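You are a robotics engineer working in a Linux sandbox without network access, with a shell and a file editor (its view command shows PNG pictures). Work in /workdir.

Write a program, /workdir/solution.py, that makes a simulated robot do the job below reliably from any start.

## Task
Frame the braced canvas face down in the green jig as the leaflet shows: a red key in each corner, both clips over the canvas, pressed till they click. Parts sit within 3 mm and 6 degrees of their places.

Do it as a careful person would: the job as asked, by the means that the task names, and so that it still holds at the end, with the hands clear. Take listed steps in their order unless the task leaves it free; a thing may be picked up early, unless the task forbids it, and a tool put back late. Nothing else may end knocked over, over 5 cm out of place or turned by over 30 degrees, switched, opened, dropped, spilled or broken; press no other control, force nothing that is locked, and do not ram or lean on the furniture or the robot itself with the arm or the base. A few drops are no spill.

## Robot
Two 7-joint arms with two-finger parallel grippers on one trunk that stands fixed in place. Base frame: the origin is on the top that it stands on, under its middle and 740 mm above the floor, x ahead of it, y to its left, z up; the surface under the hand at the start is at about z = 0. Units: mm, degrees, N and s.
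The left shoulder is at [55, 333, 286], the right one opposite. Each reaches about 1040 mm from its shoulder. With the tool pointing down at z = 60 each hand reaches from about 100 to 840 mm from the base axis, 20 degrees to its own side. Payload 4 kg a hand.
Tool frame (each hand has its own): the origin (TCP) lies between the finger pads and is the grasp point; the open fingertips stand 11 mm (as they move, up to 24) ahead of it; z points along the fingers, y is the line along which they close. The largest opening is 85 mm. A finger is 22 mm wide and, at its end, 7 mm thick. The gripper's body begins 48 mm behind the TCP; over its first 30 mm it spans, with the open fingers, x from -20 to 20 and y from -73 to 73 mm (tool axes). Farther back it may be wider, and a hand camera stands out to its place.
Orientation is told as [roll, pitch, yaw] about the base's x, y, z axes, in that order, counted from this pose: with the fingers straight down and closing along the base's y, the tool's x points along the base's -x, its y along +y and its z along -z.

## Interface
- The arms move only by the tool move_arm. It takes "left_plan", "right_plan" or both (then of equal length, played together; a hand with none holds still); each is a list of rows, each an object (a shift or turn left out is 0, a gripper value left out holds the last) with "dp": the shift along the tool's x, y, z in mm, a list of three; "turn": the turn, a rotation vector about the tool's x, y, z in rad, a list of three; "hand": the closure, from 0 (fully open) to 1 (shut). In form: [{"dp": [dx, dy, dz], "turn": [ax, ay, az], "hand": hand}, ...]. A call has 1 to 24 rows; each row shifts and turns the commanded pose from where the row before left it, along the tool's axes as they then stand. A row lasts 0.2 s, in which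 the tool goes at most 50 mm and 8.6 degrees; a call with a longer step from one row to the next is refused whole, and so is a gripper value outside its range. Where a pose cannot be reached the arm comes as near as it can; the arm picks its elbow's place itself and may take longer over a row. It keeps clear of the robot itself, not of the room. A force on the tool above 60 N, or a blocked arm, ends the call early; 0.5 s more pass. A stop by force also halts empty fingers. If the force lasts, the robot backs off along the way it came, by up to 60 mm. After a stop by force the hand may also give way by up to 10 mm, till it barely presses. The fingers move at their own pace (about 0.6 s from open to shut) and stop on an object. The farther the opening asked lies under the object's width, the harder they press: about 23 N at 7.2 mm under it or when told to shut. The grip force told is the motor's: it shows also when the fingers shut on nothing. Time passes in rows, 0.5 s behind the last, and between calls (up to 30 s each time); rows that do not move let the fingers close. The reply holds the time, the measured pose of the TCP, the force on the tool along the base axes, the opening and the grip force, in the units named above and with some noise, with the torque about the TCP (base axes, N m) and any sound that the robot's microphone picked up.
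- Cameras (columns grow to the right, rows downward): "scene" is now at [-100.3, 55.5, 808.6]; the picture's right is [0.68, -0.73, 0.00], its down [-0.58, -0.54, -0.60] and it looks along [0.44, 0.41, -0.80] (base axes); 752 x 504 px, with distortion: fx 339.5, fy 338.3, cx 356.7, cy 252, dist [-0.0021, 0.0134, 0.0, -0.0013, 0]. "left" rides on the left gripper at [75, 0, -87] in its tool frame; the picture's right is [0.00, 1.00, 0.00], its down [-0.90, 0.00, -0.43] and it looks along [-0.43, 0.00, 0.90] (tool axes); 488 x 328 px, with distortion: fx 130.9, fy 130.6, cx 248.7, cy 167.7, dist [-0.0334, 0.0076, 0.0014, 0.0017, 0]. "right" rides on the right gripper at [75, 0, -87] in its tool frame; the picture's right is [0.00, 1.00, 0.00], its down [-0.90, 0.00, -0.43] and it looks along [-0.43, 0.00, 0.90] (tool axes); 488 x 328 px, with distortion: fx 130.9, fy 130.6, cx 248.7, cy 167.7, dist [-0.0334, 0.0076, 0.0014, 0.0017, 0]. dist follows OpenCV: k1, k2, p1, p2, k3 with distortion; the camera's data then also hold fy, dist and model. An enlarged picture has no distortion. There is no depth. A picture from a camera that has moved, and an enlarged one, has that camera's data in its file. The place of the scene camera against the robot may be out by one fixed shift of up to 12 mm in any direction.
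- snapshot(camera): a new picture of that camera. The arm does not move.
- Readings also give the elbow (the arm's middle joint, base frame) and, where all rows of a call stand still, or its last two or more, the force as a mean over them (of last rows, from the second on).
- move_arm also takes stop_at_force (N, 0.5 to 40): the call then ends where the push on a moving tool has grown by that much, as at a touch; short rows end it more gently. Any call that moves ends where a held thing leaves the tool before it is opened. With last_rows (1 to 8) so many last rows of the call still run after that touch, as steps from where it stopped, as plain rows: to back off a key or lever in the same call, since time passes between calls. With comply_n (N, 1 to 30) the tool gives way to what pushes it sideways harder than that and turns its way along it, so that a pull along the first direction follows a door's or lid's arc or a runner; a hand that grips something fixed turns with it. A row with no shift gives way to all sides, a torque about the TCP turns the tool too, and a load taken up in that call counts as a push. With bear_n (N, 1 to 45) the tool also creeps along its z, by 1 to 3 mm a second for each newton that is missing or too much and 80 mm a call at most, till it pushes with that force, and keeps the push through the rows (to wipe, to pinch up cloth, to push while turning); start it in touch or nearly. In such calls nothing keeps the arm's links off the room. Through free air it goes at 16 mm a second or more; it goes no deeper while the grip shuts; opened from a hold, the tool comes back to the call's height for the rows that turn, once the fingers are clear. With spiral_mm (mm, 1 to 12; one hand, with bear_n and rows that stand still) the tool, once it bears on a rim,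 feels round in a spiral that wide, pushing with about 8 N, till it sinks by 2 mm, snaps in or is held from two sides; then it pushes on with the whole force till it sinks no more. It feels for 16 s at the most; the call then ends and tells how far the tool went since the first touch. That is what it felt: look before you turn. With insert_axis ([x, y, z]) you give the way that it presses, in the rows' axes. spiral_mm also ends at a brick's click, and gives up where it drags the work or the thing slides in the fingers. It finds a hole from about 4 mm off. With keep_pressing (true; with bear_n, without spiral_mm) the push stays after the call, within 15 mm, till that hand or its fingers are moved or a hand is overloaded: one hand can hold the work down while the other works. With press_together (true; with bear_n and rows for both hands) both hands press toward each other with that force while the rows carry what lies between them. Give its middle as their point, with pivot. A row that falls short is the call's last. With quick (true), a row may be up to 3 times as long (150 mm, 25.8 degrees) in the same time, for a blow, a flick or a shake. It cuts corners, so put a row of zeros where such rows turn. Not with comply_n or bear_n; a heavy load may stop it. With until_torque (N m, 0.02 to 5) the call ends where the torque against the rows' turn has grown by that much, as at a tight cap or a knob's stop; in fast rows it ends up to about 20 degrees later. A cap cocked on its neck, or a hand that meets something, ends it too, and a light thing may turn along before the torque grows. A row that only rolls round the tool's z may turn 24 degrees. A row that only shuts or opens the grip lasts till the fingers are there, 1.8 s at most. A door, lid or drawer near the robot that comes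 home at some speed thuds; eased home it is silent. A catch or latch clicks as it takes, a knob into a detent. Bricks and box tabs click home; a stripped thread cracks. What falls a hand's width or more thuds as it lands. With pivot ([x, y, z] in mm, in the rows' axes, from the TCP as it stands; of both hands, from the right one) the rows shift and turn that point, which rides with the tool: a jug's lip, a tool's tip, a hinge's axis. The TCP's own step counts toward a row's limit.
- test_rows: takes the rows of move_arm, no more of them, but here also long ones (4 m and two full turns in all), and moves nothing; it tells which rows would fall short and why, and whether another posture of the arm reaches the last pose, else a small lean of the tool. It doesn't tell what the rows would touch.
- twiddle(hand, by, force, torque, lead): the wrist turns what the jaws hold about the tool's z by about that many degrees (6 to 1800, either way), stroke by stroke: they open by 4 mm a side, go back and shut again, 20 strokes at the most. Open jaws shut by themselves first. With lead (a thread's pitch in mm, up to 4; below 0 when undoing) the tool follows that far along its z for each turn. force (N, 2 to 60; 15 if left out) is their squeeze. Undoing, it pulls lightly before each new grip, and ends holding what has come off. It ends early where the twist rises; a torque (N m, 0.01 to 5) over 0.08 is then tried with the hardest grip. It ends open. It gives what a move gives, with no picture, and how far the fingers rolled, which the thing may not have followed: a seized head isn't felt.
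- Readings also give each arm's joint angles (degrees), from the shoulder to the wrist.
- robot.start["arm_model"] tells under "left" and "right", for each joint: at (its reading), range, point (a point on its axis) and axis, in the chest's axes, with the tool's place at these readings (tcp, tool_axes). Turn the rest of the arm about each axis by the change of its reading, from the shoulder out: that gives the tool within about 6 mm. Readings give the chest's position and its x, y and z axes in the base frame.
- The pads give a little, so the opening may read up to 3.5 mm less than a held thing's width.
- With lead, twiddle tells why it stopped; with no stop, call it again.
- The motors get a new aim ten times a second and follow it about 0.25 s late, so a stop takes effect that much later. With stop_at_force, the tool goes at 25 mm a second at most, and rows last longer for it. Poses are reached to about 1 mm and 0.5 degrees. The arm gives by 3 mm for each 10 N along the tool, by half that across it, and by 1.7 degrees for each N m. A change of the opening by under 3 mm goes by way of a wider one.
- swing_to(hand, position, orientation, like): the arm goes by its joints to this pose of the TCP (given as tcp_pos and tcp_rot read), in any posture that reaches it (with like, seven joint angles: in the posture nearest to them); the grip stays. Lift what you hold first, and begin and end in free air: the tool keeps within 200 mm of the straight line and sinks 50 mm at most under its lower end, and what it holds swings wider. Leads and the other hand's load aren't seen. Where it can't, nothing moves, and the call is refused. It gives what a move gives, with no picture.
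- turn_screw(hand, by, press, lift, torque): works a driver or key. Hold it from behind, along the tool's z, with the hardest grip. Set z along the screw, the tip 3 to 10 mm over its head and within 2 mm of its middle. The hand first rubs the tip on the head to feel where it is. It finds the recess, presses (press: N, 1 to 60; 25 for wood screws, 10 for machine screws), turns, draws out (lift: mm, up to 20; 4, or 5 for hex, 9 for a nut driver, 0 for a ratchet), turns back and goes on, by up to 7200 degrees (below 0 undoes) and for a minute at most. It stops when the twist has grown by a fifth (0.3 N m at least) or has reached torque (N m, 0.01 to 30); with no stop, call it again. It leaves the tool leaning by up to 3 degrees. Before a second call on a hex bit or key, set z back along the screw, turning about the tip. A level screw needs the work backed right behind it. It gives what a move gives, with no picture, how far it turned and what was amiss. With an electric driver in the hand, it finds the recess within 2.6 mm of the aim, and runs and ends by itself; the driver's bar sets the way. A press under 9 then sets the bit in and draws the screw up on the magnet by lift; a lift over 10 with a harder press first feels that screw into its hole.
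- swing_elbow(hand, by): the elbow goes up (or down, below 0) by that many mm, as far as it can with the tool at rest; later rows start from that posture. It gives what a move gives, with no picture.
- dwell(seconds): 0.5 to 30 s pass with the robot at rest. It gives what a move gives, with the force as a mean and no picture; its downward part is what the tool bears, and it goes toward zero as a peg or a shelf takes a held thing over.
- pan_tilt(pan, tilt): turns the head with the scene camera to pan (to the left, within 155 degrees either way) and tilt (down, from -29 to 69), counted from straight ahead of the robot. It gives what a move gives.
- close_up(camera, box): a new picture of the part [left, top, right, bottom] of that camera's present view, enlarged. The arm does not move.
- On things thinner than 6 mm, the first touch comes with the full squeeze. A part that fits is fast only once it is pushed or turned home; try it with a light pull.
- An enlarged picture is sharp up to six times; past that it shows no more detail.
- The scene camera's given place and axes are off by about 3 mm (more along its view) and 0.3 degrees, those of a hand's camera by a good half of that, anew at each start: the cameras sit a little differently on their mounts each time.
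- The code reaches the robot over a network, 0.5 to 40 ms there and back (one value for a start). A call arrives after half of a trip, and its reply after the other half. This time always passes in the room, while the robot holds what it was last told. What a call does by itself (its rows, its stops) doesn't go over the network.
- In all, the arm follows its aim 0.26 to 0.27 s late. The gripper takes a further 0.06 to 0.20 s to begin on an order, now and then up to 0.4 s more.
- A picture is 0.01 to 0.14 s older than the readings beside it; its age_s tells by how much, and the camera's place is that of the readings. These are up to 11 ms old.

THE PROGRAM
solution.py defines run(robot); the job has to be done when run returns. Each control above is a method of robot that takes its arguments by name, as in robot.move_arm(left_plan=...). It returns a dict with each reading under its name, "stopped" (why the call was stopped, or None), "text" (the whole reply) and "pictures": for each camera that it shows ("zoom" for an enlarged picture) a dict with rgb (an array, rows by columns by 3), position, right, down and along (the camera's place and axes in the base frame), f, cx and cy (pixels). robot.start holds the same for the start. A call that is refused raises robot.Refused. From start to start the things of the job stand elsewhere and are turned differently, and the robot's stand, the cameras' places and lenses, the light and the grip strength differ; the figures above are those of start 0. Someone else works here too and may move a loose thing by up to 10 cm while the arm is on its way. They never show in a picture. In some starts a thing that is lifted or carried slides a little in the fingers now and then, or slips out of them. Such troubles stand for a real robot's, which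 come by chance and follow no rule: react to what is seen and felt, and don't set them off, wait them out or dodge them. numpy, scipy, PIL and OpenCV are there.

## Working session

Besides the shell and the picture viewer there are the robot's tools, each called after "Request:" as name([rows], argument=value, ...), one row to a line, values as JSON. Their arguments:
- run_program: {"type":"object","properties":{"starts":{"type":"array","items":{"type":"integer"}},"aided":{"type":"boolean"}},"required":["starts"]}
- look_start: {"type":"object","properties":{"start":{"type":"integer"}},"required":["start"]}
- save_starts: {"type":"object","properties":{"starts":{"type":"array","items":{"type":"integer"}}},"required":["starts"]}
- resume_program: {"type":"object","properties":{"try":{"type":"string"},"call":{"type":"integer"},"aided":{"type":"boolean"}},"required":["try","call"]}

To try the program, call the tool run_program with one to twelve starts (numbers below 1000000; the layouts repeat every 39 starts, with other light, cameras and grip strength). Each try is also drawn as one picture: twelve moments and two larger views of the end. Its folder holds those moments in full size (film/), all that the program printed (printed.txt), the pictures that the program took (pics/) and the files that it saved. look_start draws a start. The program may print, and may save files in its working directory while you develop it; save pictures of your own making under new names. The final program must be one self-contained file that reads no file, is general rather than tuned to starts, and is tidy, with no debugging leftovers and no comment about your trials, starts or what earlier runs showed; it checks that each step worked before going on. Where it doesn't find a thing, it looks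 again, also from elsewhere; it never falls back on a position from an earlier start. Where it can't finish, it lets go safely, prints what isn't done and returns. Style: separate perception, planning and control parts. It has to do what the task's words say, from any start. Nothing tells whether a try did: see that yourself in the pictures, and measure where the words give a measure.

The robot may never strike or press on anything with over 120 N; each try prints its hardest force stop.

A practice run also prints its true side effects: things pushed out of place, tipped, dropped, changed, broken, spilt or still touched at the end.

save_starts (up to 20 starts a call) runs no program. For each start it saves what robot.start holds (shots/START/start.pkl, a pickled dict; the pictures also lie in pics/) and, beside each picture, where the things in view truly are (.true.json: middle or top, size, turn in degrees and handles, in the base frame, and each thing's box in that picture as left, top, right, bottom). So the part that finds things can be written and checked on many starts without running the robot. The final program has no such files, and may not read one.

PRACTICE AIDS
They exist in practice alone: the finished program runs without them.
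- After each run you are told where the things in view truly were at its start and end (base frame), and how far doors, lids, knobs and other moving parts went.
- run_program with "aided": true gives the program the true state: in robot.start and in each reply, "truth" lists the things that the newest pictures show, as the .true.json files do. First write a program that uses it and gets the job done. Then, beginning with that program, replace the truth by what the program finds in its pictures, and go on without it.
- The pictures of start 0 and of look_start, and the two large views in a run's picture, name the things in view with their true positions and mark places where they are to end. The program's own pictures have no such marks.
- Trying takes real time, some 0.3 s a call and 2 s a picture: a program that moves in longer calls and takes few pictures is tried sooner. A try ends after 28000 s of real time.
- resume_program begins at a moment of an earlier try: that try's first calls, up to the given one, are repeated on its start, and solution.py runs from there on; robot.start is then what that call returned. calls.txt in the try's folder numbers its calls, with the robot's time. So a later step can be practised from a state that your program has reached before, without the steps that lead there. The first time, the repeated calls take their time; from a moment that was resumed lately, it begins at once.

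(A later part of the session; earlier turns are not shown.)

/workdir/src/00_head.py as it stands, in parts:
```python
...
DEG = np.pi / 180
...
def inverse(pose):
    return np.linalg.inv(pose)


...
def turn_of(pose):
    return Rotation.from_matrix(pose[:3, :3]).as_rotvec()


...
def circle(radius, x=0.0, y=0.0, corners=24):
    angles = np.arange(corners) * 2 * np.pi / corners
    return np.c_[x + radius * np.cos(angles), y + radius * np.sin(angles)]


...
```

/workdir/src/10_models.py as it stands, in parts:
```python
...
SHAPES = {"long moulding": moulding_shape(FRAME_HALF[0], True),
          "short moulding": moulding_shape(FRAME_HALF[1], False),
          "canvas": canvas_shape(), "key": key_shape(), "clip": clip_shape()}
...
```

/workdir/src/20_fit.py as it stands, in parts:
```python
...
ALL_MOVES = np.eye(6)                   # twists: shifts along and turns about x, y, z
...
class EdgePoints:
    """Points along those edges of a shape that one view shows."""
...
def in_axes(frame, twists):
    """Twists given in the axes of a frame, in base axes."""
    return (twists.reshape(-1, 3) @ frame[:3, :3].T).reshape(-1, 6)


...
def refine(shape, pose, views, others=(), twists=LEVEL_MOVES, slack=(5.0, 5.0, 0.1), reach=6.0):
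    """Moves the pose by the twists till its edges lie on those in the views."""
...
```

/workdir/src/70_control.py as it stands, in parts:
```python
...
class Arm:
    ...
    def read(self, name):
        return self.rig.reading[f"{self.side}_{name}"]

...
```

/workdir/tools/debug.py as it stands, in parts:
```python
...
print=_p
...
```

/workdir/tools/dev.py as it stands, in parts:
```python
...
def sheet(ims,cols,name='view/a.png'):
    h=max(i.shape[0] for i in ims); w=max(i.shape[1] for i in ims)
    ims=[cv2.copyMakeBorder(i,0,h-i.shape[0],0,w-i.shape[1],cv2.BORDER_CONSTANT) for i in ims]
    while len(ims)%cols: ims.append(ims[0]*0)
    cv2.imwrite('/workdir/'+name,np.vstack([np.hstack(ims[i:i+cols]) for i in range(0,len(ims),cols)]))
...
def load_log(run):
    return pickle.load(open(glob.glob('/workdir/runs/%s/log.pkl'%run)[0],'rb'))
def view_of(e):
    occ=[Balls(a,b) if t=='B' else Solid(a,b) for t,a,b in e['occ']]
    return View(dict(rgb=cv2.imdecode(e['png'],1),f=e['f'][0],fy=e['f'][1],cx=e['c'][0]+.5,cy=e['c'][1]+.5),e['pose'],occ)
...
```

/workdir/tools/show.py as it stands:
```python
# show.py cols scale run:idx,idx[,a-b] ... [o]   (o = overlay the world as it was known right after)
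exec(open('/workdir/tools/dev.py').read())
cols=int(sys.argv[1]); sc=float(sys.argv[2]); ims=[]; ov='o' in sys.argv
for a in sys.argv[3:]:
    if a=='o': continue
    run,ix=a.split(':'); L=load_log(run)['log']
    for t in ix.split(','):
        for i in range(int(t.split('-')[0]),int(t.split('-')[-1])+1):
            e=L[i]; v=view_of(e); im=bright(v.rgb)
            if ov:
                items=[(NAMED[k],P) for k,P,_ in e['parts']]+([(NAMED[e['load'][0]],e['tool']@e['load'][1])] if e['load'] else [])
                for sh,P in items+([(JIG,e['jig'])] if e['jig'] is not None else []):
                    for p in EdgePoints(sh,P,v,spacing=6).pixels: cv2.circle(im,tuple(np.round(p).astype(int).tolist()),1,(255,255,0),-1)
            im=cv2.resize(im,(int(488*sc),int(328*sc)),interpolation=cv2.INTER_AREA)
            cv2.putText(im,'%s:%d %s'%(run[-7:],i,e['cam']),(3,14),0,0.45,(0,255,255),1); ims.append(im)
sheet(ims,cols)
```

Request:
run_program(starts=[0,42,47,45])

```text
start 0: the program ran to its end; ended at 732 s after 380 calls; force stops 0; side effects: none; picture: runs/019_start0/film.png
truly, at the start (base frame, mm): long frame moulding middle [237.0, 597.0, 15.0], turned -11.0 degrees; butterfly key middle [481.0, 654.0, 8.0], turned 114.0 degrees; short frame moulding middle [171.0, 206.0, 11.0], turned 172.0 degrees; butterfly key middle [323.0, 882.0, 8.0], turned -179.0 degrees; long frame moulding middle [503.0, 825.0, 15.0], turned -118.0 degrees; butterfly key middle [522.0, 615.0, 8.0], turned 102.0 degrees; short frame moulding middle [312.0, 133.0, 11.0], turned 178.0 degrees; butterfly key middle [454.0, 591.0, 8.0], turned -89.0 degrees; braced canvas middle [307.0, -17.0, 8.0], turned 165.0 degrees; canvas clip middle [339.0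, 763.0, 8.0], turned 146.0 degrees; canvas clip middle [128.0, 690.0, 8.0], turned 46.0 degrees; grooved post middle [264.0, -269.0, 79.0], turned 180.0 degrees; square pot rim middle [230.0, -163.0, 9.0], turned -90.0 degrees; grooved post middle [206.0, -269.0, 79.0], turned 180.0 degrees; grooved post middle [264.0, -327.0, 79.0], turned 180.0 degrees; grooved post middle [206.0, -327.0, 79.0], turned 180.0 degrees
truly, at the end (base frame, mm): long frame moulding middle [217.0, 400.0, 27.0], turned -90.0 degrees; butterfly key middle [376.0, 508.0, 26.0], turned 135.0 degrees; short frame moulding middle [294.0, 297.0, 23.0], turned 0.0 degrees; butterfly key middle [213.0, 507.0, 26.0], turned 45.0 degrees; long frame moulding middle [373.0, 401.0, 27.0], turned 90.0 degrees; butterfly key middle [213.0, 293.0, 26.0], turned 135.0 degrees; short frame moulding middle [294.0, 504.0, 23.0], turned -180.0 degrees; butterfly key middle [376.0, 294.0, 26.0], turned -135.0 degrees; braced canvas middle [294.0, 401.0, 26.0], turned -90.0 degrees; canvas clip middle [362.0, 401.0, 42.0], turned 91.0 degrees; canvas clip middle [228.0, 400.0, 42.0], turned -90.0 degrees
[ 732|380] The frame is finished.
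[ 732|380] END real 914 cpu 226 pics 155 fitted 11

start 42: the program ran to its end; ended at 360 s after 207 calls; force stops 0; side effects: none; picture: runs/019_start42/film.png
truly, at the start (base frame, mm): long frame moulding middle [302.0, 198.0, 15.0], turned -14.0 degrees; butterfly key middle [266.0, 489.0, 8.0], turned 46.0 degrees; short frame moulding middle [380.0, -176.0, 11.0], turned -178.0 degrees; long frame moulding middle [300.0, 283.0, 15.0], turned 0.0 degrees; butterfly key middle [135.0, 87.0, 8.0], turned 164.0 degrees; short frame moulding middle [321.0, -249.0, 11.0], turned -174.0 degrees; butterfly key middle [297.0, 408.0, 8.0], turned 65.0 degrees; braced canvas middle [326.0, -420.0, 8.0], turned 9.0 degrees; canvas clip middle [135.0, 341.0, 8.0], turned -154.0 degrees; canvas clip middle [377.0, 434.0, 8.0], turned 20.0 degrees; picture frame leaflet middle [605.0, -46.0, 133.0], turned -88.0 degrees
truly, at the end (base frame, mm): long frame moulding middle [216.0, 0.0, 27.0], turned -90.0 degrees; butterfly key middle [377.0, 107.0, 26.0], turned -43.0 degrees; short frame moulding middle [295.0, -104.0, 23.0], turned 0.0 degrees; long frame moulding middle [374.0, 0.0, 27.0], turned 90.0 degrees; butterfly key middle [213.0, -107.0, 26.0], turned 135.0 degrees; short frame moulding middle [294.0, 104.0, 23.0], turned 180.0 degrees; butterfly key middle [213.0, 108.0, 26.0], turned 46.0 degrees; braced canvas middle [326.0, -420.0, 8.0], turned 9.0 degrees; canvas clip middle [135.0, 341.0, 8.0], turned -154.0 degrees; canvas clip middle [377.0, 434.0, 8.0], turned 20.0 degrees
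[ 336|205] Giving up: no key can be brought to its place
[ 360|207] Not fitted: 1 x key, 1 x canvas, 2 x clip
[ 360|207] END real 468 cpu 93 pics 79 fitted 7

start 47: the program ran to its end; ended at 650 s after 391 calls; force stops 0; side effects: none; picture: runs/019_start47/film.png
truly, at the start (base frame, mm): long frame moulding middle [300.0, 105.0, 15.0], turned 0.0 degrees; butterfly key middle [433.0, 236.0, 8.0], turned 127.0 degrees; short frame moulding middle [277.0, -293.0, 11.0], turned -173.0 degrees; butterfly key middle [442.0, 339.0, 8.0], turned 159.0 degrees; long frame moulding middle [240.0, 209.0, 15.0], turned 0.0 degrees; butterfly key middle [129.0, 281.0, 8.0], turned 30.0 degrees; short frame moulding middle [372.0, -386.0, 11.0], turned 180.0 degrees; butterfly key middle [319.0, 55.0, 8.0], turned 176.0 degrees; braced canvas middle [218.0, -523.0, 8.0], turned -1.0 degrees; canvas clip middle [224.0, 352.0, 8.0], turned 0.0 degrees; canvas clip middle [286.0, 361.0, 8.0], turned 6.0 degrees; picture frame leaflet middle [572.0, -49.0, 133.0], turned -94.0 degrees
truly, at the end (base frame, mm): long frame moulding middle [374.0, -100.0, 27.0], turned 90.0 degrees; butterfly key middle [376.0, 7.0, 26.0], turned 134.0 degrees; short frame moulding middle [295.0, -204.0, 23.0], turned 0.0 degrees; butterfly key middle [213.0, 7.0, 26.0], turned 47.0 degrees; long frame moulding middle [217.0, -101.0, 27.0], turned -90.0 degrees; butterfly key middle [377.0, -208.0, 26.0], turned 44.0 degrees; short frame moulding middle [295.0, 4.0, 23.0], turned 180.0 degrees; butterfly key middle [213.0, -208.0, 26.0], turned 135.0 degrees; braced canvas middle [294.0, -100.0, 26.0], turned 90.0 degrees; canvas clip middle [228.0,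 -101.0, 42.0], turned -90.0 degrees; canvas clip middle [363.0, -100.0, 42.0], turned 90.0 degrees
[ 650|391] The frame is finished.
[ 650|391] END real 836 cpu 134 pics 164 fitted 11

start 45: the program ran to its end; ended at 797 s after 449 calls; force stops 0; side effects: none; picture: runs/019_start45/film.png
truly, at the start (base frame, mm): long frame moulding middle [197.0, 559.0, 15.0], turned 176.0 degrees; butterfly key middle [295.0, 760.0, 8.0], turned -10.0 degrees; short frame moulding middle [177.0, 162.0, 11.0], turned 180.0 degrees; butterfly key middle [61.0, 703.0, 8.0], turned 158.0 degrees; long frame moulding middle [276.0, 677.0, 15.0], turned -16.0 degrees; butterfly key middle [48.0, 792.0, 8.0], turned -62.0 degrees; short frame moulding middle [275.0, 77.0, 11.0], turned 170.0 degrees; butterfly key middle [345.0, 796.0, 8.0], turned -134.0 degrees; braced canvas middle [265.0, -63.0, 8.0], turned -12.0 degrees; canvas clip middle [290.0, 829.0, 8.0], turned 26.0 degrees; canvas clip middle [9.0, 630.0, 8.0], turned -141.0 degrees; picture frame leaflet middle [542.0, 345.0, 133.0], turned -99.0 degrees; square pot rim middle [180.0, -213.0, 9.0], turned -90.0 degrees; grooved post middle [214.0, -319.0, 79.0], turned 180.0 degrees
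truly, at the end (base frame, mm): long frame moulding middle [324.0, 349.0, 27.0], turned 90.0 degrees; butterfly key middle [328.0, 456.0, 26.0], turned -46.0 degrees; short frame moulding middle [245.0, 246.0, 23.0], turned 0.0 degrees; butterfly key middle [270.0, 86.0, 8.0], turned 135.0 degrees; long frame moulding middle [167.0, 350.0, 27.0], turned -90.0 degrees; butterfly key middle [164.0, 457.0, 26.0], turned -135.0 degrees; short frame moulding middle [246.0, 453.0, 23.0], turned 180.0 degrees; butterfly key middle [327.0, 242.0, 26.0], turned -135.0 degrees; braced canvas middle [265.0, -63.0, 8.0], turned -12.0 degrees; canvas clip middle [290.0, 829.0, 8.0], turned 26.0 degrees; canvas clip middle [9.0, 630.0, 8.0], turned -141.0 degrees
[ 782|442] Giving up: the key does not sit in the fingers as it should
[ 797|449] Not fitted: 1 x key, 1 x canvas, 2 x clip
[ 797|449] END real 921 cpu 147 pics 134 fitted 7
```

View /workdir/runs/019_start0/film.png

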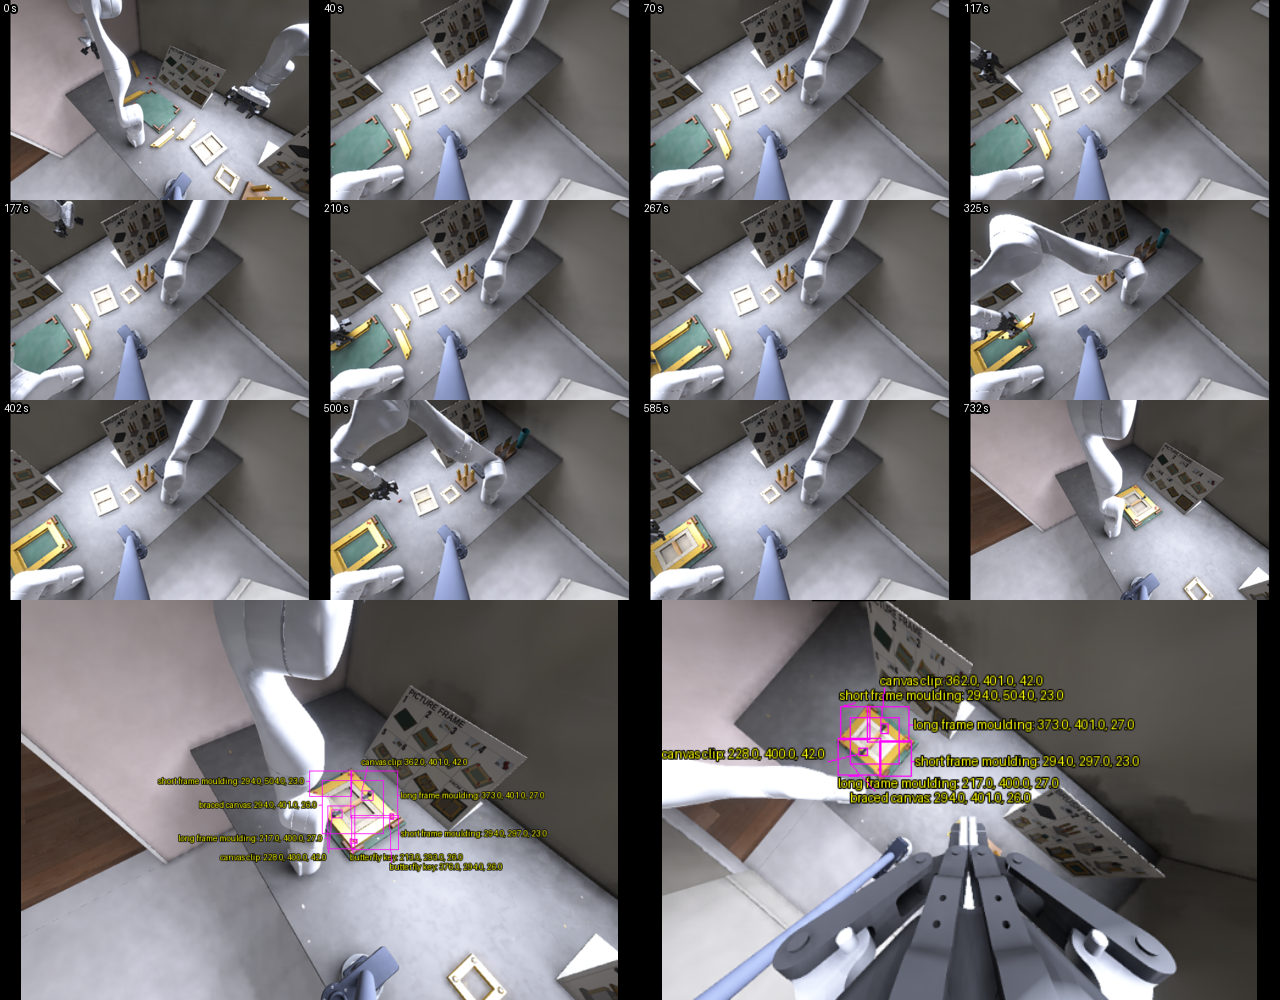

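```bash
cd /workdir && cut -c1-190 runs/019_start0/trace.txt | tail -n 105; cat runs/019_start0/printed.txt | tail -5
```

```text
[ 344|165]   rec short moulding OK (294.9 294.2 11.3|0.3) d (-0.7 0.6 -0.7|0.2) 0.94:0.77 0.80  [77, 78, 79]
[ 344|165] FITTED short moulding 1 (-0.7 0.6 0.0|0.2) 79
[ 344|165] PLAN key left (454.8 592.4 0.0|-91.1) -> 0 (377.2 294.4 18.5|-134.8) lean 0 gc 0.0 open 40 cost 2.3 1.8s
[ 359|169]   rec key OK (454.0 591.3 0.0|-89.2) d (1.2 -0.8 0.0|1.9) 0.73:0.73 alt 0.39 0.11 [80]
[ 365|172]   grip 22.1 F 22 err [-0.8  0.6  0.4]
[ 367|173] STOPPED move_arm stopped in row 6 (left hand): the held thing left the tool; the commanded pose is now the measured one [array([453.7, 591.5, 103.5])]
[ 367|173] Setback: stopped in row 6 (left hand): the held thing left the tool; the commanded pose is now the measured one
[ 367|177]   rec key OK (455.0 589.9 0.0|-89.4) d (-0.2 -2.0 0.0|-0.1) 0.74:0.74 alt 0.41 0.17 [84]
[ 367|177] FOUND True 10 cpu 3
[ 367|177] PLAN key left (455.0 589.9 0.0|-89.4) -> 0 (377.2 294.4 18.5|-134.8) lean 0 gc 0.0 open 40 cost 0.3 1.7s
[ 374|180]   rec key OK (455.0 589.7 0.0|-89.4) d (0.2 -0.0 0.0|0.1) 0.74:0.74 alt 0.38 0.16 [85]
[ 379|183]   grip 22.0 F 23 err [ 0.5 -0.4 -0.2]
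[ 383|186]   inhand key 0.63:0.63 (-0.0 0.0 0.1|0.0 -0.1 -0.0) [86]
[ 383|187]   frame (1.1 0.0 0.0|0.1) (-0.5 0.2 0.0|0.1) (0.1 -0.2 0.0|0.1) (-1.2 1.4 0.0|0.3) [87]
[ 389|190]   lower left -0.1 part-seat (0.6 0.4 -0.1|-0.0 -0.1 0.1) F [-0.7 -0.9  0.4]
[ 395|195]   press 0.2 F [-0.5  0.3  0.5]
[ 397|197]   key seen True [88]
[ 397|197] FITTED key 0 (-0.7 -1.4 0.0|0.2) 88
[ 397|197] PLAN key left (481.4 655.1 0.0|-64.4) -> 1 (376.8 508.2 18.5|-44.9) lean 0 gc 0.0 open 40 cost 1.7 0.9s
[ 402|200]   rec key OK (522.2 614.9 0.0|-78.3) d (1.2 -1.0 0.0|2.2) 0.72:0.72 alt 0.44 0.24 [89]
[ 402|201]   rec key OK (480.5 654.0 0.0|-66.2) d (0.6 -1.3 0.0|-1.7) 0.79:0.79 alt 0.44 0.19 [90]
[ 408|204]   grip 22.0 F 23 err [-0.1  0.1 -0.8]
[ 412|207]   inhand key 0.60:0.60 (-0.2 -0.1 -0.2|0.0 -0.0 -0.1) [91]
[ 412|208]   frame (0.5 0.1 0.0|0.1) (-0.5 0.2 0.0|0.1) (0.7 -0.1 0.0|0.1) (-1.2 1.4 0.0|0.3) [92]
[ 418|211]   lower left -0.0 part-seat (-0.4 0.1 -0.0|0.0 -0.0 -0.2) F [-0.2 -0.3  0. ]
[ 424|216]   press 0.3 F [ 0.4 -0.5  0. ]
[ 426|218]   key seen True [93]
[ 426|218] FITTED key 1 (-0.6 -0.1 0.0|0.1) 93
[ 426|218] PLAN key left (322.6 882.7 0.0|0.8) -> 2 (213.6 507.6 18.5|-134.9) lean -12 gc 0.7 open 40 cost 3.1 0.8s
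[ 432|221]   rec key OK (322.8 882.7 0.0|1.1) d (0.2 -0.1 0.0|0.3) 0.86:0.86 alt 0.59 0.17 [94]
[ 437|224]   grip 22.0 F 23 err [0.4 0.1 0. ]
[ 446|228]   inhand key 0.63:0.63 (0.8 -0.1 1.1|0.0 -0.0 -0.0) [95]
[ 446|229]   frame (0.5 0.1 0.0|0.1) (0.0 -1.6 0.0|0.1) (1.1 -0.7 0.0|0.1) (-1.2 1.4 0.0|0.3) [96]
[ 452|232]   lower left 0.1 part-seat (0.2 0.1 0.1|0.1 0.1 0.1) F [-0.2  1.2  0.8]
[ 458|237]   press 0.2 F [0.1 0.4 0.9]
[ 460|239]   key seen True [97]
[ 460|239] FITTED key 2 (0.8 -1.2 0.0|0.1) 97
[ 460|239] PLAN key left (522.2 614.9 0.0|-78.3) -> None (399.8 100.6 0.0|-89.9) lean -12 gc 3.2 open 31 cost 4.8 4.0s
[ 468|242]   rec key OK (522.7 615.2 0.0|-77.5) d (-0.2 0.5 0.0|0.8) 0.70:0.70 alt 0.34 0.23 [98]
[ 474|245]   grip 12.8 F 23 err [ 0.2 -0.5  0.3]
[ 480|249]   inhand key 0.67:0.67 (-0.2 0.2 0.3|-0.0 -0.0 -0.0) [99]
[ 486|251]   lower left -0.6 part-seat (-0.4 0.1 -0.6|-0.1 -0.0 0.0) F [ 0.6 -0.3  0.3]
[ 489|253] PLAN key right (399.8 100.6 0.0|-89.9) -> 3 (212.8 294.0 18.5|-44.8) lean 0 gc 0.0 open 40 cost 2.3 0.5s
[ 501|258]   rec key OK (400.2 101.3 0.0|-89.9) d (-0.8 0.4 0.0|0.1) 0.83:0.83 alt 0.44 0.18 [100]
[ 507|261]   grip 21.8 F 23 err [0.6 0.8 0.7]
[ 510|264]   inhand key 0.77:0.77 (0.2 -0.1 0.4|0.2 -0.1 -0.2) [101]
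[ 510|265]   frame (0.5 0.1 0.0|0.1) (0.5 -1.5 0.0|0.1) (1.1 -0.7 0.0|0.1) (-0.7 0.6 0.0|0.2) [102]
[ 516|268]   lower left 0.0 part-seat (-0.3 0.0 0.0|0.0 0.2 0.3) F [-0.8 -2.3  7.1]
[ 524|273]   press 0.2 F [ 0.5 -0.3  5.4]
[ 525|275]   key seen True [103]
[ 525|275] FITTED key 3 (-0.7 -0.8 0.0|0.1) 103
[ 528|276] see [295.5 400.5   0. ] 3 right 104
[ 528|279]   frame (0.5 0.7 0.0|-0.1) (-0.3 -1.4 0.0|0.0) (0.9 -0.7 0.0|-0.1) (-1.1 0.5 0.0|0.2) [104, 105, 106]
[ 528|279] PLAN canvas left (308.0 -15.9 0.0|-14.8) -> 0 (294.4 401.0 18.5|90.1) lean -12 gc 0.7 open 36 cost 2.9 2.2s
[ 540|288]   rec canvas OK (306.8 -17.1 -0.6|-14.8) d (-0.8 -1.5 -0.6|-0.0) 0.93:0.94 0.89 0.90 0.91  107..111
[ 548|291]   grip 17.9 F 23 err [-1.  -0.2  0.5]
[ 552|296]   inhand canvas 0.89:0.87 0.85 (0.4 -0.1 0.3|-0.1 -0.2 0.0) [112, 113, 114]
[ 559|299]   lower left -0.3 part-seat (0.5 0.1 -0.3|-0.0 -0.1 0.0) F [ 0.  -0.5  0.1]
[ 562|306]   rec canvas OK (294.2 401.5 18.2|90.2) d (0.5 0.2 -0.3|0.1) 0.91:0.88 0.88 0.87 0.88  115..119
[ 562|306] FITTED canvas 0 (-1.0 -1.4 0.0|-179.9) 119
[ 562|306] PLAN clip left (345.1 772.8 0.0|146.0) -> 1 (373.4 401.1 34.0|90.0) lean 0 gc 0.2 open 34 cost 1.6 1.1s
[ 573|309]   rec clip OK (346.1 772.7 0.0|143.2) d (-0.8 -0.5 0.0|-2.9) 0.69:0.69 alt 0.35 0.32 0.52 [120]
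[ 581|312]   grip 15.6 F 22 err [-0.1 -0.   0.3]
[ 585|315]   inhand clip 0.55:0.55 (-0.2 0.0 0.2|-0.1 -0.1 -1.4) [121]
[ 585|317]   frame (0.5 0.6 0.0|-0.1) (-0.3 -1.4 0.0|0.0) (1.2 -0.4 0.0|-0.1) (-1.0 0.4 0.0|0.2) [122, 123]
[ 592|320]     heard: snap
[ 592|320]   lower left -0.6 part-seat (-0.2 0.0 -0.6|-0.3 0.1 -0.0) F [-0.7 -0.7  0.8]
[ 595|323]   rec clip OK (372.5 400.1 34.0|90.0) d (-1.0 0.9 0.0|0.1) 0.65:0.65  [124]
[ 595|323] FITTED clip 1 (-0.4 1.5 0.0|-0.0) 124
[ 620|334]   rec clip NO (264.9 -124.1 0.0|88.4) d (2.4 -5.8 0.0|-175.8) 0.43:0.43 alt 0.34 0.44 0.31 [134]
[ 620|335]   rec clip OK (136.2 682.8 0.0|44.1) d (-0.0 0.1 0.0|-0.9) 0.77:0.77 alt 0.48 0.53 0.51 [135]
[ 620|335] FOUND True 11 cpu 53
[ 620|335] PLAN clip left (136.2 682.8 0.0|44.1) -> 0 (215.7 400.7 34.0|-89.9) lean -24 gc 2.0 open 34 cost 3.9 2.7s
[ 663|338]   rec clip OK (135.7 682.5 0.0|46.7) d (-0.6 0.2 0.0|2.7) 0.69:0.69 alt 0.37 0.42 0.50 [136]
[ 671|341]   grip 15.4 F 22 err [ 0.2 -0.2 -0.6]
[ 676|344]   inhand clip 0.39:0.39 (-0.6 -0.1 -0.5|-0.0 0.1 1.4) [137]
[ 676|344] Setback: the clip does not sit in the fingers as it should
[ 684|346]   inhand clip 0.35:0.35 (0.2 0.0 0.2|-0.0 -0.1 1.8) [138]
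[ 690|348]   lower left 2.9 part-seat (-0.5 0.6 2.9|0.1 0.3 -0.2) F [-0.6  0.1  0.3]
[ 693|350] PLAN clip left (399.3 620.6 0.0|-44.9) -> 0 (215.7 400.7 34.0|-89.9) lean -24 gc 2.0 open 34 cost 2.8 2.5s
[ 698|353]   rec clip OK (398.1 620.9 0.0|-48.2) d (-1.1 -0.6 0.0|-3.3) 0.70:0.70 alt 0.36 0.36 0.50 [139]
[ 705|356]   grip 15.8 F 23 err [ 0.2  0.4 -0.5]
[ 710|359]   inhand clip 0.55:0.55 (0.1 -0.0 0.7|-0.1 -0.0 -0.4) [140]
[ 710|361]   frame (0.5 0.6 0.0|-0.1) (-0.3 -0.8 0.0|0.1) (0.2 0.1 0.0|-0.0) (-0.9 0.5 0.0|0.2) [141, 142]
[ 717|364]     heard: snap
[ 717|364]   lower left -0.5 part-seat (0.4 0.1 -0.5|-0.1 0.0 -0.1) F [0.4 0.1 0.8]
[ 719|367]   rec clip OK (217.1 400.7 34.0|-90.3) d (0.1 0.8 0.0|-0.4) 0.69:0.69  [143]
[ 719|367] FITTED clip 0 (-0.2 0.0 0.0|-0.3) 143
[ 723|368] see [295.5 400.5   0. ] 3 left 144
[ 723|369]   key seen True [144]
[ 723|369] FITTED key 0 (-0.7 -1.4 0.0|0.2) 144
[ 723|370]   key seen True [145]
[ 723|370] FITTED key 1 (-0.6 -0.1 0.0|0.1) 145
[ 723|371]   key seen True [146]
[ 723|371] FITTED key 2 (0.8 -1.2 0.0|0.1) 146
[ 723|372]   key seen True [147]
[ 723|372] FITTED key 3 (-0.7 -0.8 0.0|0.1) 147
[ 723|377]   rec canvas OK (294.8 401.5 18.7|90.2) d (0.0 -0.7 0.2|-0.0) 0.93:0.90 0.91 0.91 0.91  148..152
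[ 723|377] FITTED canvas 0 (-1.0 -0.7 0.0|-179.9) 152
[ 723|378]   rec clip OK (373.8 401.1 34.0|90.9) d (1.0 -1.2 0.0|0.9) 0.78:0.78  [153]
[ 723|378] FITTED clip 1 (0.5 0.3 0.0|0.9) 153
[ 723|379]   rec clip OK (216.8 400.6 34.0|-90.6) d (0.1 -0.3 0.0|-0.3) 0.76:0.76  [154]
[ 723|379] FITTED clip 0 (-0.2 -0.3 0.0|-0.6) 154
[ 732|380] The frame is finished.
[ 732|380] END real 914 cpu 226 pics 155 fitted 11
[ 732|380] The frame is finished.
[ 732|380] END real 914 cpu 226 pics 155 fitted 11
```

```bash
cd /workdir && cut -c1-190 runs/019_start42/trace.txt | grep -v "inhand\|lower\|grip\|frame" | head -60; echo; cut -c1-170 runs/019_start45/trace.txt | tail -n 75
```

```text
[   0|  2] room (295.5 -3.0 0.0|-90.1) leaf (513.7 -53.4 0.0|-88.2) -600 440 -372 dz 7.0
[   3| 11]   rec long moulding OK (300.5 276.3 0.5|-0.1) d (0.0 -0.0 0.5|-0.0) 0.79:0.66 0.66  3..9
[   3| 11]   rec long moulding OK (302.0 190.9 0.1|-13.9) d (0.0 0.0 0.1|-0.0) 0.85:0.68 0.66  3..9
[   3| 11]   rec short moulding OK (320.2 -248.3 -0.3|-173.7) d (-0.0 0.0 -0.3|0.0) 0.84:0.59 0.68  3..9
[   3| 11]   rec short moulding OK (379.9 -174.9 -0.5|-177.9) d (-0.0 0.0 -0.5|-0.0) 0.79:0.63 0.63  3..9
[   3| 11]   rec canvas OK (326.6 -422.7 -1.6|9.3) d (-0.0 0.0 -1.6|0.0) 0.86:0.79 0.85 0.86 0.88  3..9
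[   3| 12]   rec key OK (135.9 84.5 0.0|-15.6) d (-0.1 -0.2 0.0|0.7) 0.76:0.76  [10]
[   3| 13]   rec key OK (298.4 404.7 0.0|64.3) d (-0.1 0.7 0.0|-5.4) 0.80:0.80  [11]
[   3| 14]   rec clip OK (381.0 420.2 0.0|17.5) d (0.1 0.2 0.0|-0.8) 0.76:0.76  [12]
[  32| 19]   rec key OK (266.8 485.6 0.0|46.0) d (-0.3 -1.4 0.0|9.8) 0.76:0.76  [15]
[  56| 34] mount (1.1 0.0 -0.3|-0.0 -0.1 -0.1) score 0.90 jig (295.0 -0.2 0.0|-90.0) 17..26
[  64| 36] see [154.7 487.8   0. ] 165 left 27
[  64| 38]   rec key OK (60.1 405.2 0.0|47.0) d (0.1 0.6 0.0|-6.5) 0.81:0.81  [28]
[  64| 39]   rec clip OK (130.5 351.4 0.0|-155.2) d (-0.1 0.3 0.0|-0.5) 0.67:0.67  [29]
[  64| 39] FOUND True 11 cpu 28
[  64| 39] PLAN long moulding left (301.0 193.7 0.0|-13.8) -> 0 (213.5 -0.2 12.0|-90.0) lean 0 gc 0.0 open 52 cost 1.2 1.8s
[  78| 44]   rec long moulding OK (301.3 194.1 -0.8|-13.8) d (0.2 0.4 -0.8|-0.0) 0.94:0.81 0.75  [30, 31, 32]
[ 100| 60]   rec long moulding OK (213.3 0.3 11.2|-89.6) d (-0.5 -0.2 -0.8|0.3) 0.92:0.80  [35, 36, 37]
[ 100| 60] FITTED long moulding 0 (-0.5 -0.2 0.0|0.3) 37
[ 100| 60] PLAN long moulding left (299.2 279.1 0.0|0.0) -> 1 (376.5 -0.1 12.0|90.0) lean -12 gc 0.7 open 52 cost 2.0 1.5s
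[ 106| 65]   rec long moulding OK (299.9 279.5 -0.8|0.0) d (0.7 0.4 -0.8|-0.0) 0.95:0.81 0.75  [38, 39, 40]
[ 132| 79]   rec long moulding OK (377.3 -1.0 11.5|89.8) d (-0.9 -0.8 -0.5|-0.2) 0.90:0.79 0.78  [42, 43, 44]
[ 132| 79] FITTED long moulding 1 (-0.9 -0.8 0.0|-0.2) 44
[ 132| 79] PLAN short moulding left (320.3 -245.5 0.0|-173.6) -> 0 (294.9 106.7 12.0|-180.0) lean 0 gc 0.0 open 52 cost 0.8 1.5s
[ 138| 83]   rec short moulding OK (379.9 -172.4 -0.7|-177.8) d (-0.1 0.5 -0.7|-0.1) 0.92:0.77 0.81  [45, 46]
[ 138| 86]   rec short moulding OK (320.1 -246.2 -0.9|-173.7) d (0.3 0.7 -0.9|-0.1) 0.90:0.79 0.78  [47, 48, 49]
[ 165|104]   rec short moulding OK (295.0 107.1 11.3|180.0) d (-0.0 -0.4 -0.7|-0.0) 0.91:0.81 0.77  [52, 53, 54]
[ 165|104] FITTED short moulding 0 (-0.0 -0.4 0.0|-0.0) 54
[ 165|104] PLAN short moulding left (379.9 -172.4 0.0|-177.8) -> None (123.1 -140.3 0.0|135.0) lean 0 gc 5.0 open 52 cost 5.6 17.7s
[ 187|109]   rec short moulding OK (379.8 -172.4 -1.0|-177.8) d (0.1 -0.0 -1.0|0.0) 0.89:0.72 0.81  [55, 56, 57]
[ 206|119] PLAN short moulding left (123.1 -140.3 0.0|135.0) -> 1 (295.1 -107.1 12.0|0.0) lean 0 gc 0.0 open 52 cost 1.4 0.5s
[ 208|124]   rec short moulding OK (123.2 -139.9 -0.9|135.3) d (0.2 -0.3 -0.9|0.3) 0.93:0.79 0.82  [59, 60, 61]
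[ 239|142]   rec short moulding OK (295.3 -107.9 11.4|-0.1) d (0.2 -0.8 -0.6|-0.1) 0.92:0.82 0.80  [64, 65, 66]
[ 239|142] FITTED short moulding 1 (0.2 -0.8 0.0|-0.1) 66
[ 239|142] PLAN key left (265.1 488.4 0.0|46.1) -> 1 (377.1 106.6 18.5|-45.1) lean 0 gc 0.0 open 40 cost 1.7 3.2s
[ 248|145]   rec key OK (265.7 488.1 0.0|46.2) d (0.3 -0.6 0.0|0.1) 0.88:0.88 alt 0.53 0.15 [67]
[ 272|161]   press 0.2 F [ 0.3 -0.3  0.9]
[ 273|163]   key seen True [70]
[ 273|163] FITTED key 1 (0.3 0.1 0.0|-0.1) 70
[ 273|163] PLAN key left (296.9 407.5 0.0|64.4) -> 2 (212.9 107.2 18.5|45.2) lean -12 gc 0.7 open 40 cost 1.6 2.1s
[ 281|166]   rec key OK (297.5 407.4 0.0|65.0) d (0.2 -0.6 0.0|0.6) 0.86:0.86 alt 0.57 0.21 [71]
[ 304|182]   press 0.1 F [-0.5 -0.2  1. ]
[ 306|184]   key seen True [74]
[ 306|184] FITTED key 2 (-0.2 -0.5 0.0|-179.9) 74
[ 306|184] PLAN key left (135.2 86.9 0.0|-15.4) -> 3 (214.1 -107.3 18.5|-44.9) lean 0 gc 0.5 open 31 cost 1.7 1.8s
[ 311|187]   rec key OK (135.3 87.2 0.0|-15.5) d (-0.0 0.3 0.0|-0.0) 0.86:0.86 alt 0.50 0.15 [75]
[ 335|203]   press 0.2 F [0.5 0.  1. ]
[ 336|205]   key seen True [78]
[ 336|205] FITTED key 3 (0.1 0.2 0.0|0.1) 78
[ 336|205] PLAN key None 17.5s
[ 336|205] Giving up: no key can be brought to its place
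[ 360|207] Not fitted: 1 x key, 1 x canvas, 2 x clip
[ 360|207] END real 468 cpu 93 pics 79 fitted 7

[ 525|292] Setback: the key does not sit in the fingers as it should
[ 529|294]   inhand key 0.70:0.70 (-0.3 -0.0 0.2|-0.1 -0.1 0.1) [103]
[ 535|296]   lower left 0.0 part-seat (-0.4 0.5 0.0|-0.0 -0.1 -0.1) F [0.6 0.4 0.5]
[ 538|298] PLAN key right (269.7 85.4 0.0|-44.9) -> 3 (164.2 242.6 18.5|-44.8) lean -12 gc 0.7 open 40 cost 3.6 1.3s
[ 541|301]   rec key OK (269.9 85.7 0.0|-45.4) d (-0.1 0.4 0.0|-0.4) 0.75:0.75 alt 0.50 0.13 [104]
[ 547|304]   grip 22.3 F 29 err [-0.9 -0.7  0. ]
[ 551|307]   inhand key 0.44:0.44 (-0.4 0.1 -0.5|-0.0 0.0 0.1) [105]
[ 551|307] Setback: the key does not sit in the fingers as it should
[ 555|309]   inhand key 0.72:0.72 (-0.2 0.0 0.3|-0.0 -0.1 0.0) [106]
[ 561|311]   lower left -0.2 part-seat (0.3 -0.4 -0.2|-0.1 -0.0 -0.1) F [ 0.3 -0.8  0.2]
[ 564|313] PLAN key right (269.7 85.4 0.0|-44.9) -> 3 (164.2 242.6 18.5|-44.8) lean -12 gc 0.7 open 40 cost 3.9 0.9s
[ 567|316]   rec key OK (269.9 84.4 0.0|-44.8) d (0.8 -0.5 0.0|0.1) 0.74:0.74 alt 0.49 0.15 [107]
[ 572|319]   grip 22.0 F 29 err [-0.5 -0.6  0.6]
[ 576|322]   inhand key 0.48:0.48 (-0.3 -0.1 -0.4|0.0 0.0 -0.0) [108]
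[ 576|322] Setback: the key does not sit in the fingers as it should
[ 580|324]   inhand key 0.72:0.72 (-0.2 0.1 0.2|-0.1 -0.1 0.1) [109]
[ 586|326]   lower left -0.4 part-seat (-0.2 -0.3 -0.4|-0.1 -0.1 -0.2) F [-0.3 -0.6  0.1]
[ 590|328] PLAN key right (269.7 85.4 0.0|-44.9) -> 3 (164.2 242.6 18.5|-44.8) lean -12 gc 0.7 open 40 cost 4.2 1.2s
[ 592|331]   rec key OK (269.5 85.0 0.0|-44.8) d (0.1 -0.4 0.0|0.1) 0.73:0.73 alt 0.48 0.13 [110]
[ 598|334]   grip 22.0 F 29 err [ 0.3 -0.  -0.5]
[ 602|337]   inhand key 0.48:0.48 (-0.1 -0.2 -0.1|0.0 -0.0 -0.1) [111]
[ 602|337] Setback: the key does not sit in the fingers as it should
[ 606|339]   inhand key 0.73:0.73 (0.1 0.1 0.6|-0.1 -0.1 0.1) [112]
[ 612|341]   lower left -0.8 part-seat (0.4 -0.4 -0.8|-0.1 -0.1 -0.2) F [-0.8 -0.8 -0.1]
[ 615|343] PLAN key right (269.7 85.4 0.0|-44.9) -> 3 (164.2 242.6 18.5|-44.8) lean -12 gc 0.7 open 40 cost 4.5 0.7s
[ 618|346]   rec key OK (269.9 84.8 0.0|-44.7) d (0.6 -0.2 0.0|0.2) 0.74:0.74 alt 0.44 0.16 [113]
[ 624|349]   grip 21.9 F 29 err [ 0.7 -0.3 -0.4]
[ 628|352]   inhand key 0.47:0.47 (-0.3 -0.1 -0.4|0.0 0.0 -0.1) [114]
[ 628|352] Setback: the key does not sit in the fingers as it should
[ 631|354]   inhand key 0.70:0.70 (-0.0 0.1 0.3|-0.0 -0.1 0.1) [115]
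[ 638|356]   lower left -0.3 part-seat (0.2 -0.9 -0.3|-0.1 -0.0 -0.1) F [-1.1 -0.3  0.2]
[ 641|358] PLAN key right (269.7 85.4 0.0|-44.9) -> 3 (164.2 242.6 18.5|-44.8) lean -12 gc 0.7 open 40 cost 4.8 0.8s
[ 644|361]   rec key OK (269.1 84.5 0.0|-45.3) d (0.3 -1.0 0.0|-0.4) 0.75:0.75 alt 0.49 0.15 [116]
[ 649|364]   grip 21.9 F 29 err [-0.8 -0.5  0.2]
[ 653|367]   inhand key 0.47:0.47 (-0.1 -0.0 -0.2|-0.0 -0.0 0.0) [117]
[ 653|367] Setback: the key does not sit in the fingers as it should
[ 657|369]   inhand key 0.72:0.72 (0.0 0.2 0.4|-0.0 -0.1 0.1) [118]
[ 664|371]   lower left -0.4 part-seat (0.2 -0.8 -0.4|0.0 -0.1 -0.2) F [-0.3  0.3  0. ]
[ 666|373] PLAN key right (269.7 85.4 0.0|-44.9) -> 3 (164.2 242.6 18.5|-44.8) lean -12 gc 0.7 open 40 cost 5.1 1.0s
[ 669|376]   rec key OK (269.6 84.6 0.0|-45.0) d (0.5 -0.5 0.0|-0.1) 0.73:0.73 alt 0.43 0.16 [119]
[ 675|379]   grip 22.0 F 30 err [ 0.2 -0.8  0.2]
[ 679|382]   inhand key 0.44:0.44 (-0.5 0.1 -0.6|-0.0 0.0 0.1) [120]
[ 679|382] Setback: the key does not sit in the fingers as it should
[ 683|384]   inhand key 0.72:0.72 (0.1 0.1 0.6|-0.1 -0.1 0.1) [121]
[ 689|386]   lower left -0.5 part-seat (-0.2 0.4 -0.5|-0.1 -0.1 -0.2) F [-0.6 -0.5  0.8]
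[ 692|388] PLAN key right (269.7 85.4 0.0|-44.9) -> 3 (164.2 242.6 18.5|-44.8) lean -12 gc 0.7 open 40 cost 5.4 1.1s
[ 695|391]   rec key OK (270.0 85.7 0.0|-45.1) d (0.0 0.5 0.0|-0.2) 0.73:0.73 alt 0.48 0.16 [122]
[ 700|394]   grip 21.9 F 30 err [ 0.4 -0.6  0.4]
[ 704|397]   inhand key 0.45:0.45 (-0.3 -0.1 -0.4|0.0 0.0 -0.1) [123]
[ 704|397] Setback: the key does not sit in the fingers as it should
[ 708|399]   inhand key 0.74:0.74 (-0.1 0.1 0.5|-0.1 -0.1 0.1) [124]
[ 715|401]   lower left -0.4 part-seat (0.4 -0.0 -0.4|-0.1 -0.1 -0.2) F [-0.6 -0.7  0.9]
[ 718|403] PLAN key right (269.7 85.4 0.0|-44.9) -> 3 (164.2 242.6 18.5|-44.8) lean -12 gc 0.7 open 40 cost 5.7 1.2s
[ 720|406]   rec key OK (269.9 84.6 0.0|-44.8) d (0.7 -0.4 0.0|0.1) 0.74:0.74 alt 0.44 0.16 [125]
[ 726|409]   grip 21.9 F 29 err [-0.1  0.4 -0.7]
[ 730|412]   inhand key 0.44:0.44 (-0.3 0.1 -0.4|-0.1 0.0 0.1) [126]
[ 730|412] Setback: the key does not sit in the fingers as it should
[ 734|414]   inhand key 0.75:0.75 (0.1 0.1 0.5|-0.0 -0.1 0.0) [127]
[ 740|416]   lower left -0.5 part-seat (0.0 -0.0 -0.5|-0.1 -0.0 -0.1) F [0.3 0.1 0.6]
[ 743|418] PLAN key right (269.7 85.4 0.0|-44.9) -> 3 (164.2 242.6 18.5|-44.8) lean -12 gc 0.7 open 40 cost 6.0 1.1s
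[ 746|421]   rec key OK (269.9 85.0 0.0|-44.9) d (0.4 -0.1 0.0|-0.0) 0.74:0.74 alt 0.49 0.12 [128]
[ 752|424]   grip 22.0 F 28 err [-0.   0.1  0.1]
[ 756|427]   inhand key 0.45:0.45 (-0.1 -0.0 -0.2|-0.0 -0.0 0.1) [129]
[ 756|427] Setback: the key does not sit in the fingers as it should
[ 760|429]   inhand key 0.71:0.71 (0.1 0.1 0.5|-0.0 -0.1 0.1) [130]
[ 766|431]   lower left -0.5 part-seat (0.1 0.5 -0.5|-0.1 -0.0 -0.1) F [-0.1 -0.1  1. ]
[ 769|433] PLAN key right (269.7 85.4 0.0|-44.9) -> 3 (164.2 242.6 18.5|-44.8) lean -12 gc 0.7 open 40 cost 6.3 1.0s
[ 772|436]   rec key OK (270.5 85.4 0.0|-45.4) d (0.5 0.6 0.0|-0.5) 0.74:0.74 alt 0.49 0.16 [131]
[ 778|439]   grip 22.1 F 29 err [-0.1 -0.4  0.2]
[ 782|442]   inhand key 0.46:0.46 (-0.2 -0.1 -0.3|0.0 0.0 -0.1) [132]
[ 782|442] Giving up: the key does not sit in the fingers as it should
[ 785|444]   inhand key 0.75:0.75 (-0.2 0.1 0.5|-0.0 -0.1 0.1) [133]
[ 792|446]   lower left -0.3 part-seat (-0.0 0.1 -0.3|-0.2 -0.1 -0.2) F [ 0.2 -0.2  1.1]
[ 797|449] Not fitted: 1 x key, 1 x canvas, 2 x clip
[ 797|449] END real 921 cpu 147 pics 134 fitted 7
```

```bash
cd /workdir && python3 tools/show.py 3 0.85 019_start45:105,106 019_start0:137,138 019_start42:27,28 o
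```

```text
(no output)
```

View /workdir/view/a.png

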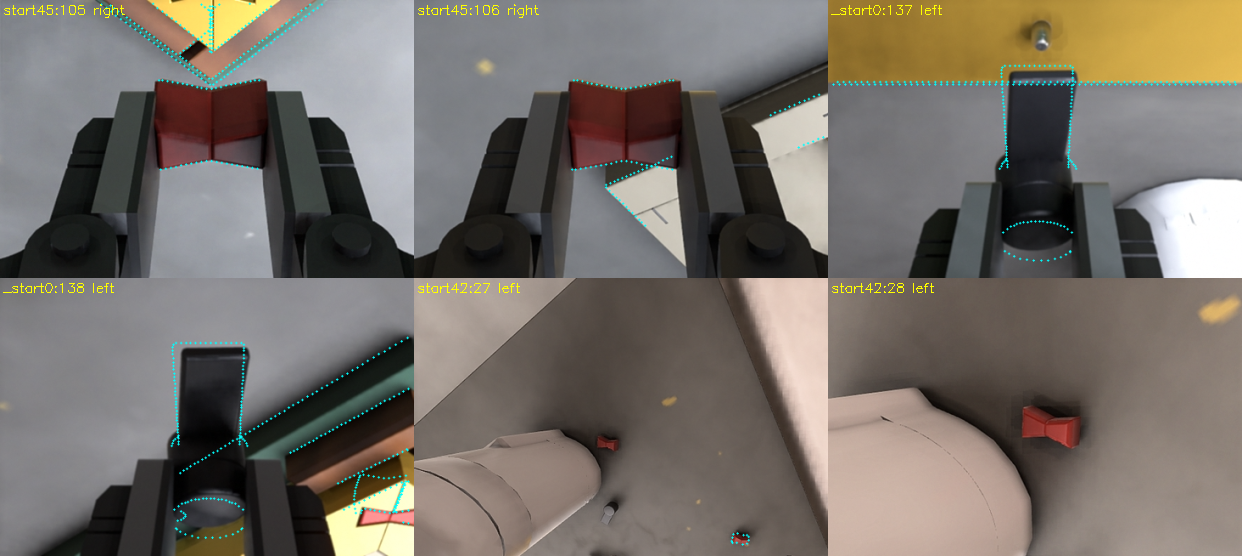

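```bash
cd /workdir && grep -n "inhand clip\|inhand canvas\|Setback\|PLAN clip\|lower" runs/019_start47/trace.txt | cut -c1-170 | tail -22; cat > /tmp/t21.py <<'E'
exec(open('/workdir/tools/dev.py').read())
ims=[]
for run in ('019_start0','019_start47'):
    L=load_log(run)['log']
    for i,e in enumerate(L):
        if e['load'] and e['load'][0]=='clip' and not (i and L[i-1]['load'] and L[i-1]['tool'][2,3]==e['tool'][2,3] ):
            v=view_of(e); sh=SHAPES['clip']; P=e['tool']@e['load'][1]
            f=refine(sh,P,[v],(),in_axes(e['tool'],ALL_MOVES),(1.5,.4,1.5,.01,.2,.3),reach=12)
            f=refine(sh,f.pose,[v],(),in_axes(e['tool'],ALL_MOVES),(1.5,.4,1.5,.01,.2,.3),reach=9)
            print(run,i,'%.2f'%f.score,(inverse(P)@f.pose)[:3,3],turn_of(inverse(P)@f.pose)/DEG)
            im=cv2.resize(np.clip(255*(v.rgb[:,:,::-1]/255.)**0.55,0,255).astype(np.uint8),None,fx=1.6,fy=1.6,interpolation=cv2.INTER_CUBIC)
            for Q,c in ((P,(0,0,255)),(f.pose,(255,255,0))):
                for p in EdgePoints(sh,Q,v,spacing=7).pixels: cv2.circle(im,tuple(np.round((p+.5)*1.6-.5).astype(int).tolist()),1,c,-1)
            ims.append(im[:,190:590])
sheet(ims,3)
E
python3 /tmp/t21.py
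```

```text
42:[ 187|119]   lower left -0.6 part-seat (-0.1 0.2 -0.6|0.1 -0.1 -0.2) F [ 0.2 -0.1 -0.6]
43:[ 192|121]   lower left -0.8 part-seat (-0.0 -0.0 -0.8|-0.0 -0.1 -0.2) F [-1.1 -1.3 10.5]
50:[ 230|143]   lower left 0.2 part-seat (0.5 0.4 0.2|0.1 -0.1 0.1) F [-0.1 -0.4 -1.6]
51:[ 235|145]   lower left -2.0 part-seat (-0.1 -0.7 -2.0|0.1 0.1 0.1) F [1.1 0.4 6.1]
59:[ 263|163]   lower left 0.0 part-seat (-0.5 0.1 0.0|0.1 -0.1 -0.0) F [ 0.2 -0.5  1.3]
68:[ 294|184]   lower left 0.0 part-seat (-0.1 0.1 0.0|0.1 0.1 0.1) F [ 0.  -0.3  0.8]
77:[ 340|207]   lower left 0.1 part-seat (0.6 -0.2 0.1|-0.1 -0.2 -0.1) F [0.  0.2 1.2]
85:[ 370|221] Setback: stopped in row 6 (right hand): the held thing left the tool; the commanded pose is now the measured one
93:[ 412|234] Setback: stopped in row 10 (right hand): the held thing left the tool; the commanded pose is now the measured one
100:[ 451|251]   lower left -13.4 part-seat (-12.8 0.8 -4.1|-0.0 0.0 0.1) F [-0.5  0.5  2. ]
105:[ 472|264] Setback: the fingers closed to 0 mm at a key
108:[ 475|267] Setback: a key is not where it was seen
116:[ 501|289]   lower left 0.0 part-seat (-0.0 0.6 0.0|0.1 -0.0 -0.0) F [-1.   3.1  7.3]
126:[ 536|314] Setback: stopped (right hand): the held thing left the tool; the commanded pose is now the measured one
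132:[ 556|332]   inhand canvas 0.84:0.84 0.76 (0.7 0.1 3.4|0.1 -0.5 0.6) [135, 136, 137]
133:[ 563|335]   lower left -0.5 part-seat (0.6 -0.7 -0.5|0.2 -0.2 -0.2) F [ 1.6 -0.4  1.4]
136:[ 565|342] PLAN clip right (226.3 340.2 0.0|-1.8) -> 0 (216.6 -100.5 34.0|-90.1) lean 0 gc 0.0 open 34 cost 1.5 1.8s
139:[ 589|351]   inhand clip 0.70:0.70 (0.3 -0.1 0.9|-0.0 -0.0 -2.3) [144]
142:[ 596|357]   lower left -1.0 part-seat (0.4 -0.2 -1.0|0.2 0.1 0.3) F [ 0.6 -0.4 -0.6]
145:[ 598|360] PLAN clip right (289.1 349.5 0.0|3.5) -> 1 (374.0 -100.1 34.0|89.9) lean 12 gc 0.7 open 34 cost 2.3 1.7s
148:[ 623|369]   inhand clip 0.67:0.67 (-0.2 0.1 0.9|-0.0 -0.1 -0.3) [149]
151:[ 630|375]   lower left -0.9 part-seat (-0.1 -0.2 -0.9|-0.2 0.0 0.2) F [-0.4  0.1  0.1]
019_start0 121 0.69 [ 0.71 -0.48 -1.86] [1.01 0.5  2.02]
019_start0 137 0.47 [-0.07  1.35 -1.68] [ 7.61 -0.09 -0.93]
019_start0 138 0.51 [ 0.09  0.64 -2.43] [ 7.37 -0.2  -1.08]
019_start0 140 0.77 [-0.11 -3.58 -2.62] [-0.22 -0.04 -0.07]
019_start47 144 0.76 [-0.03 -1.34 -2.41] [-3.53  0.01  2.06]
019_start47 149 0.73 [ 0.04 -0.33 -1.38] [-3.21 -0.25  0.42]
```

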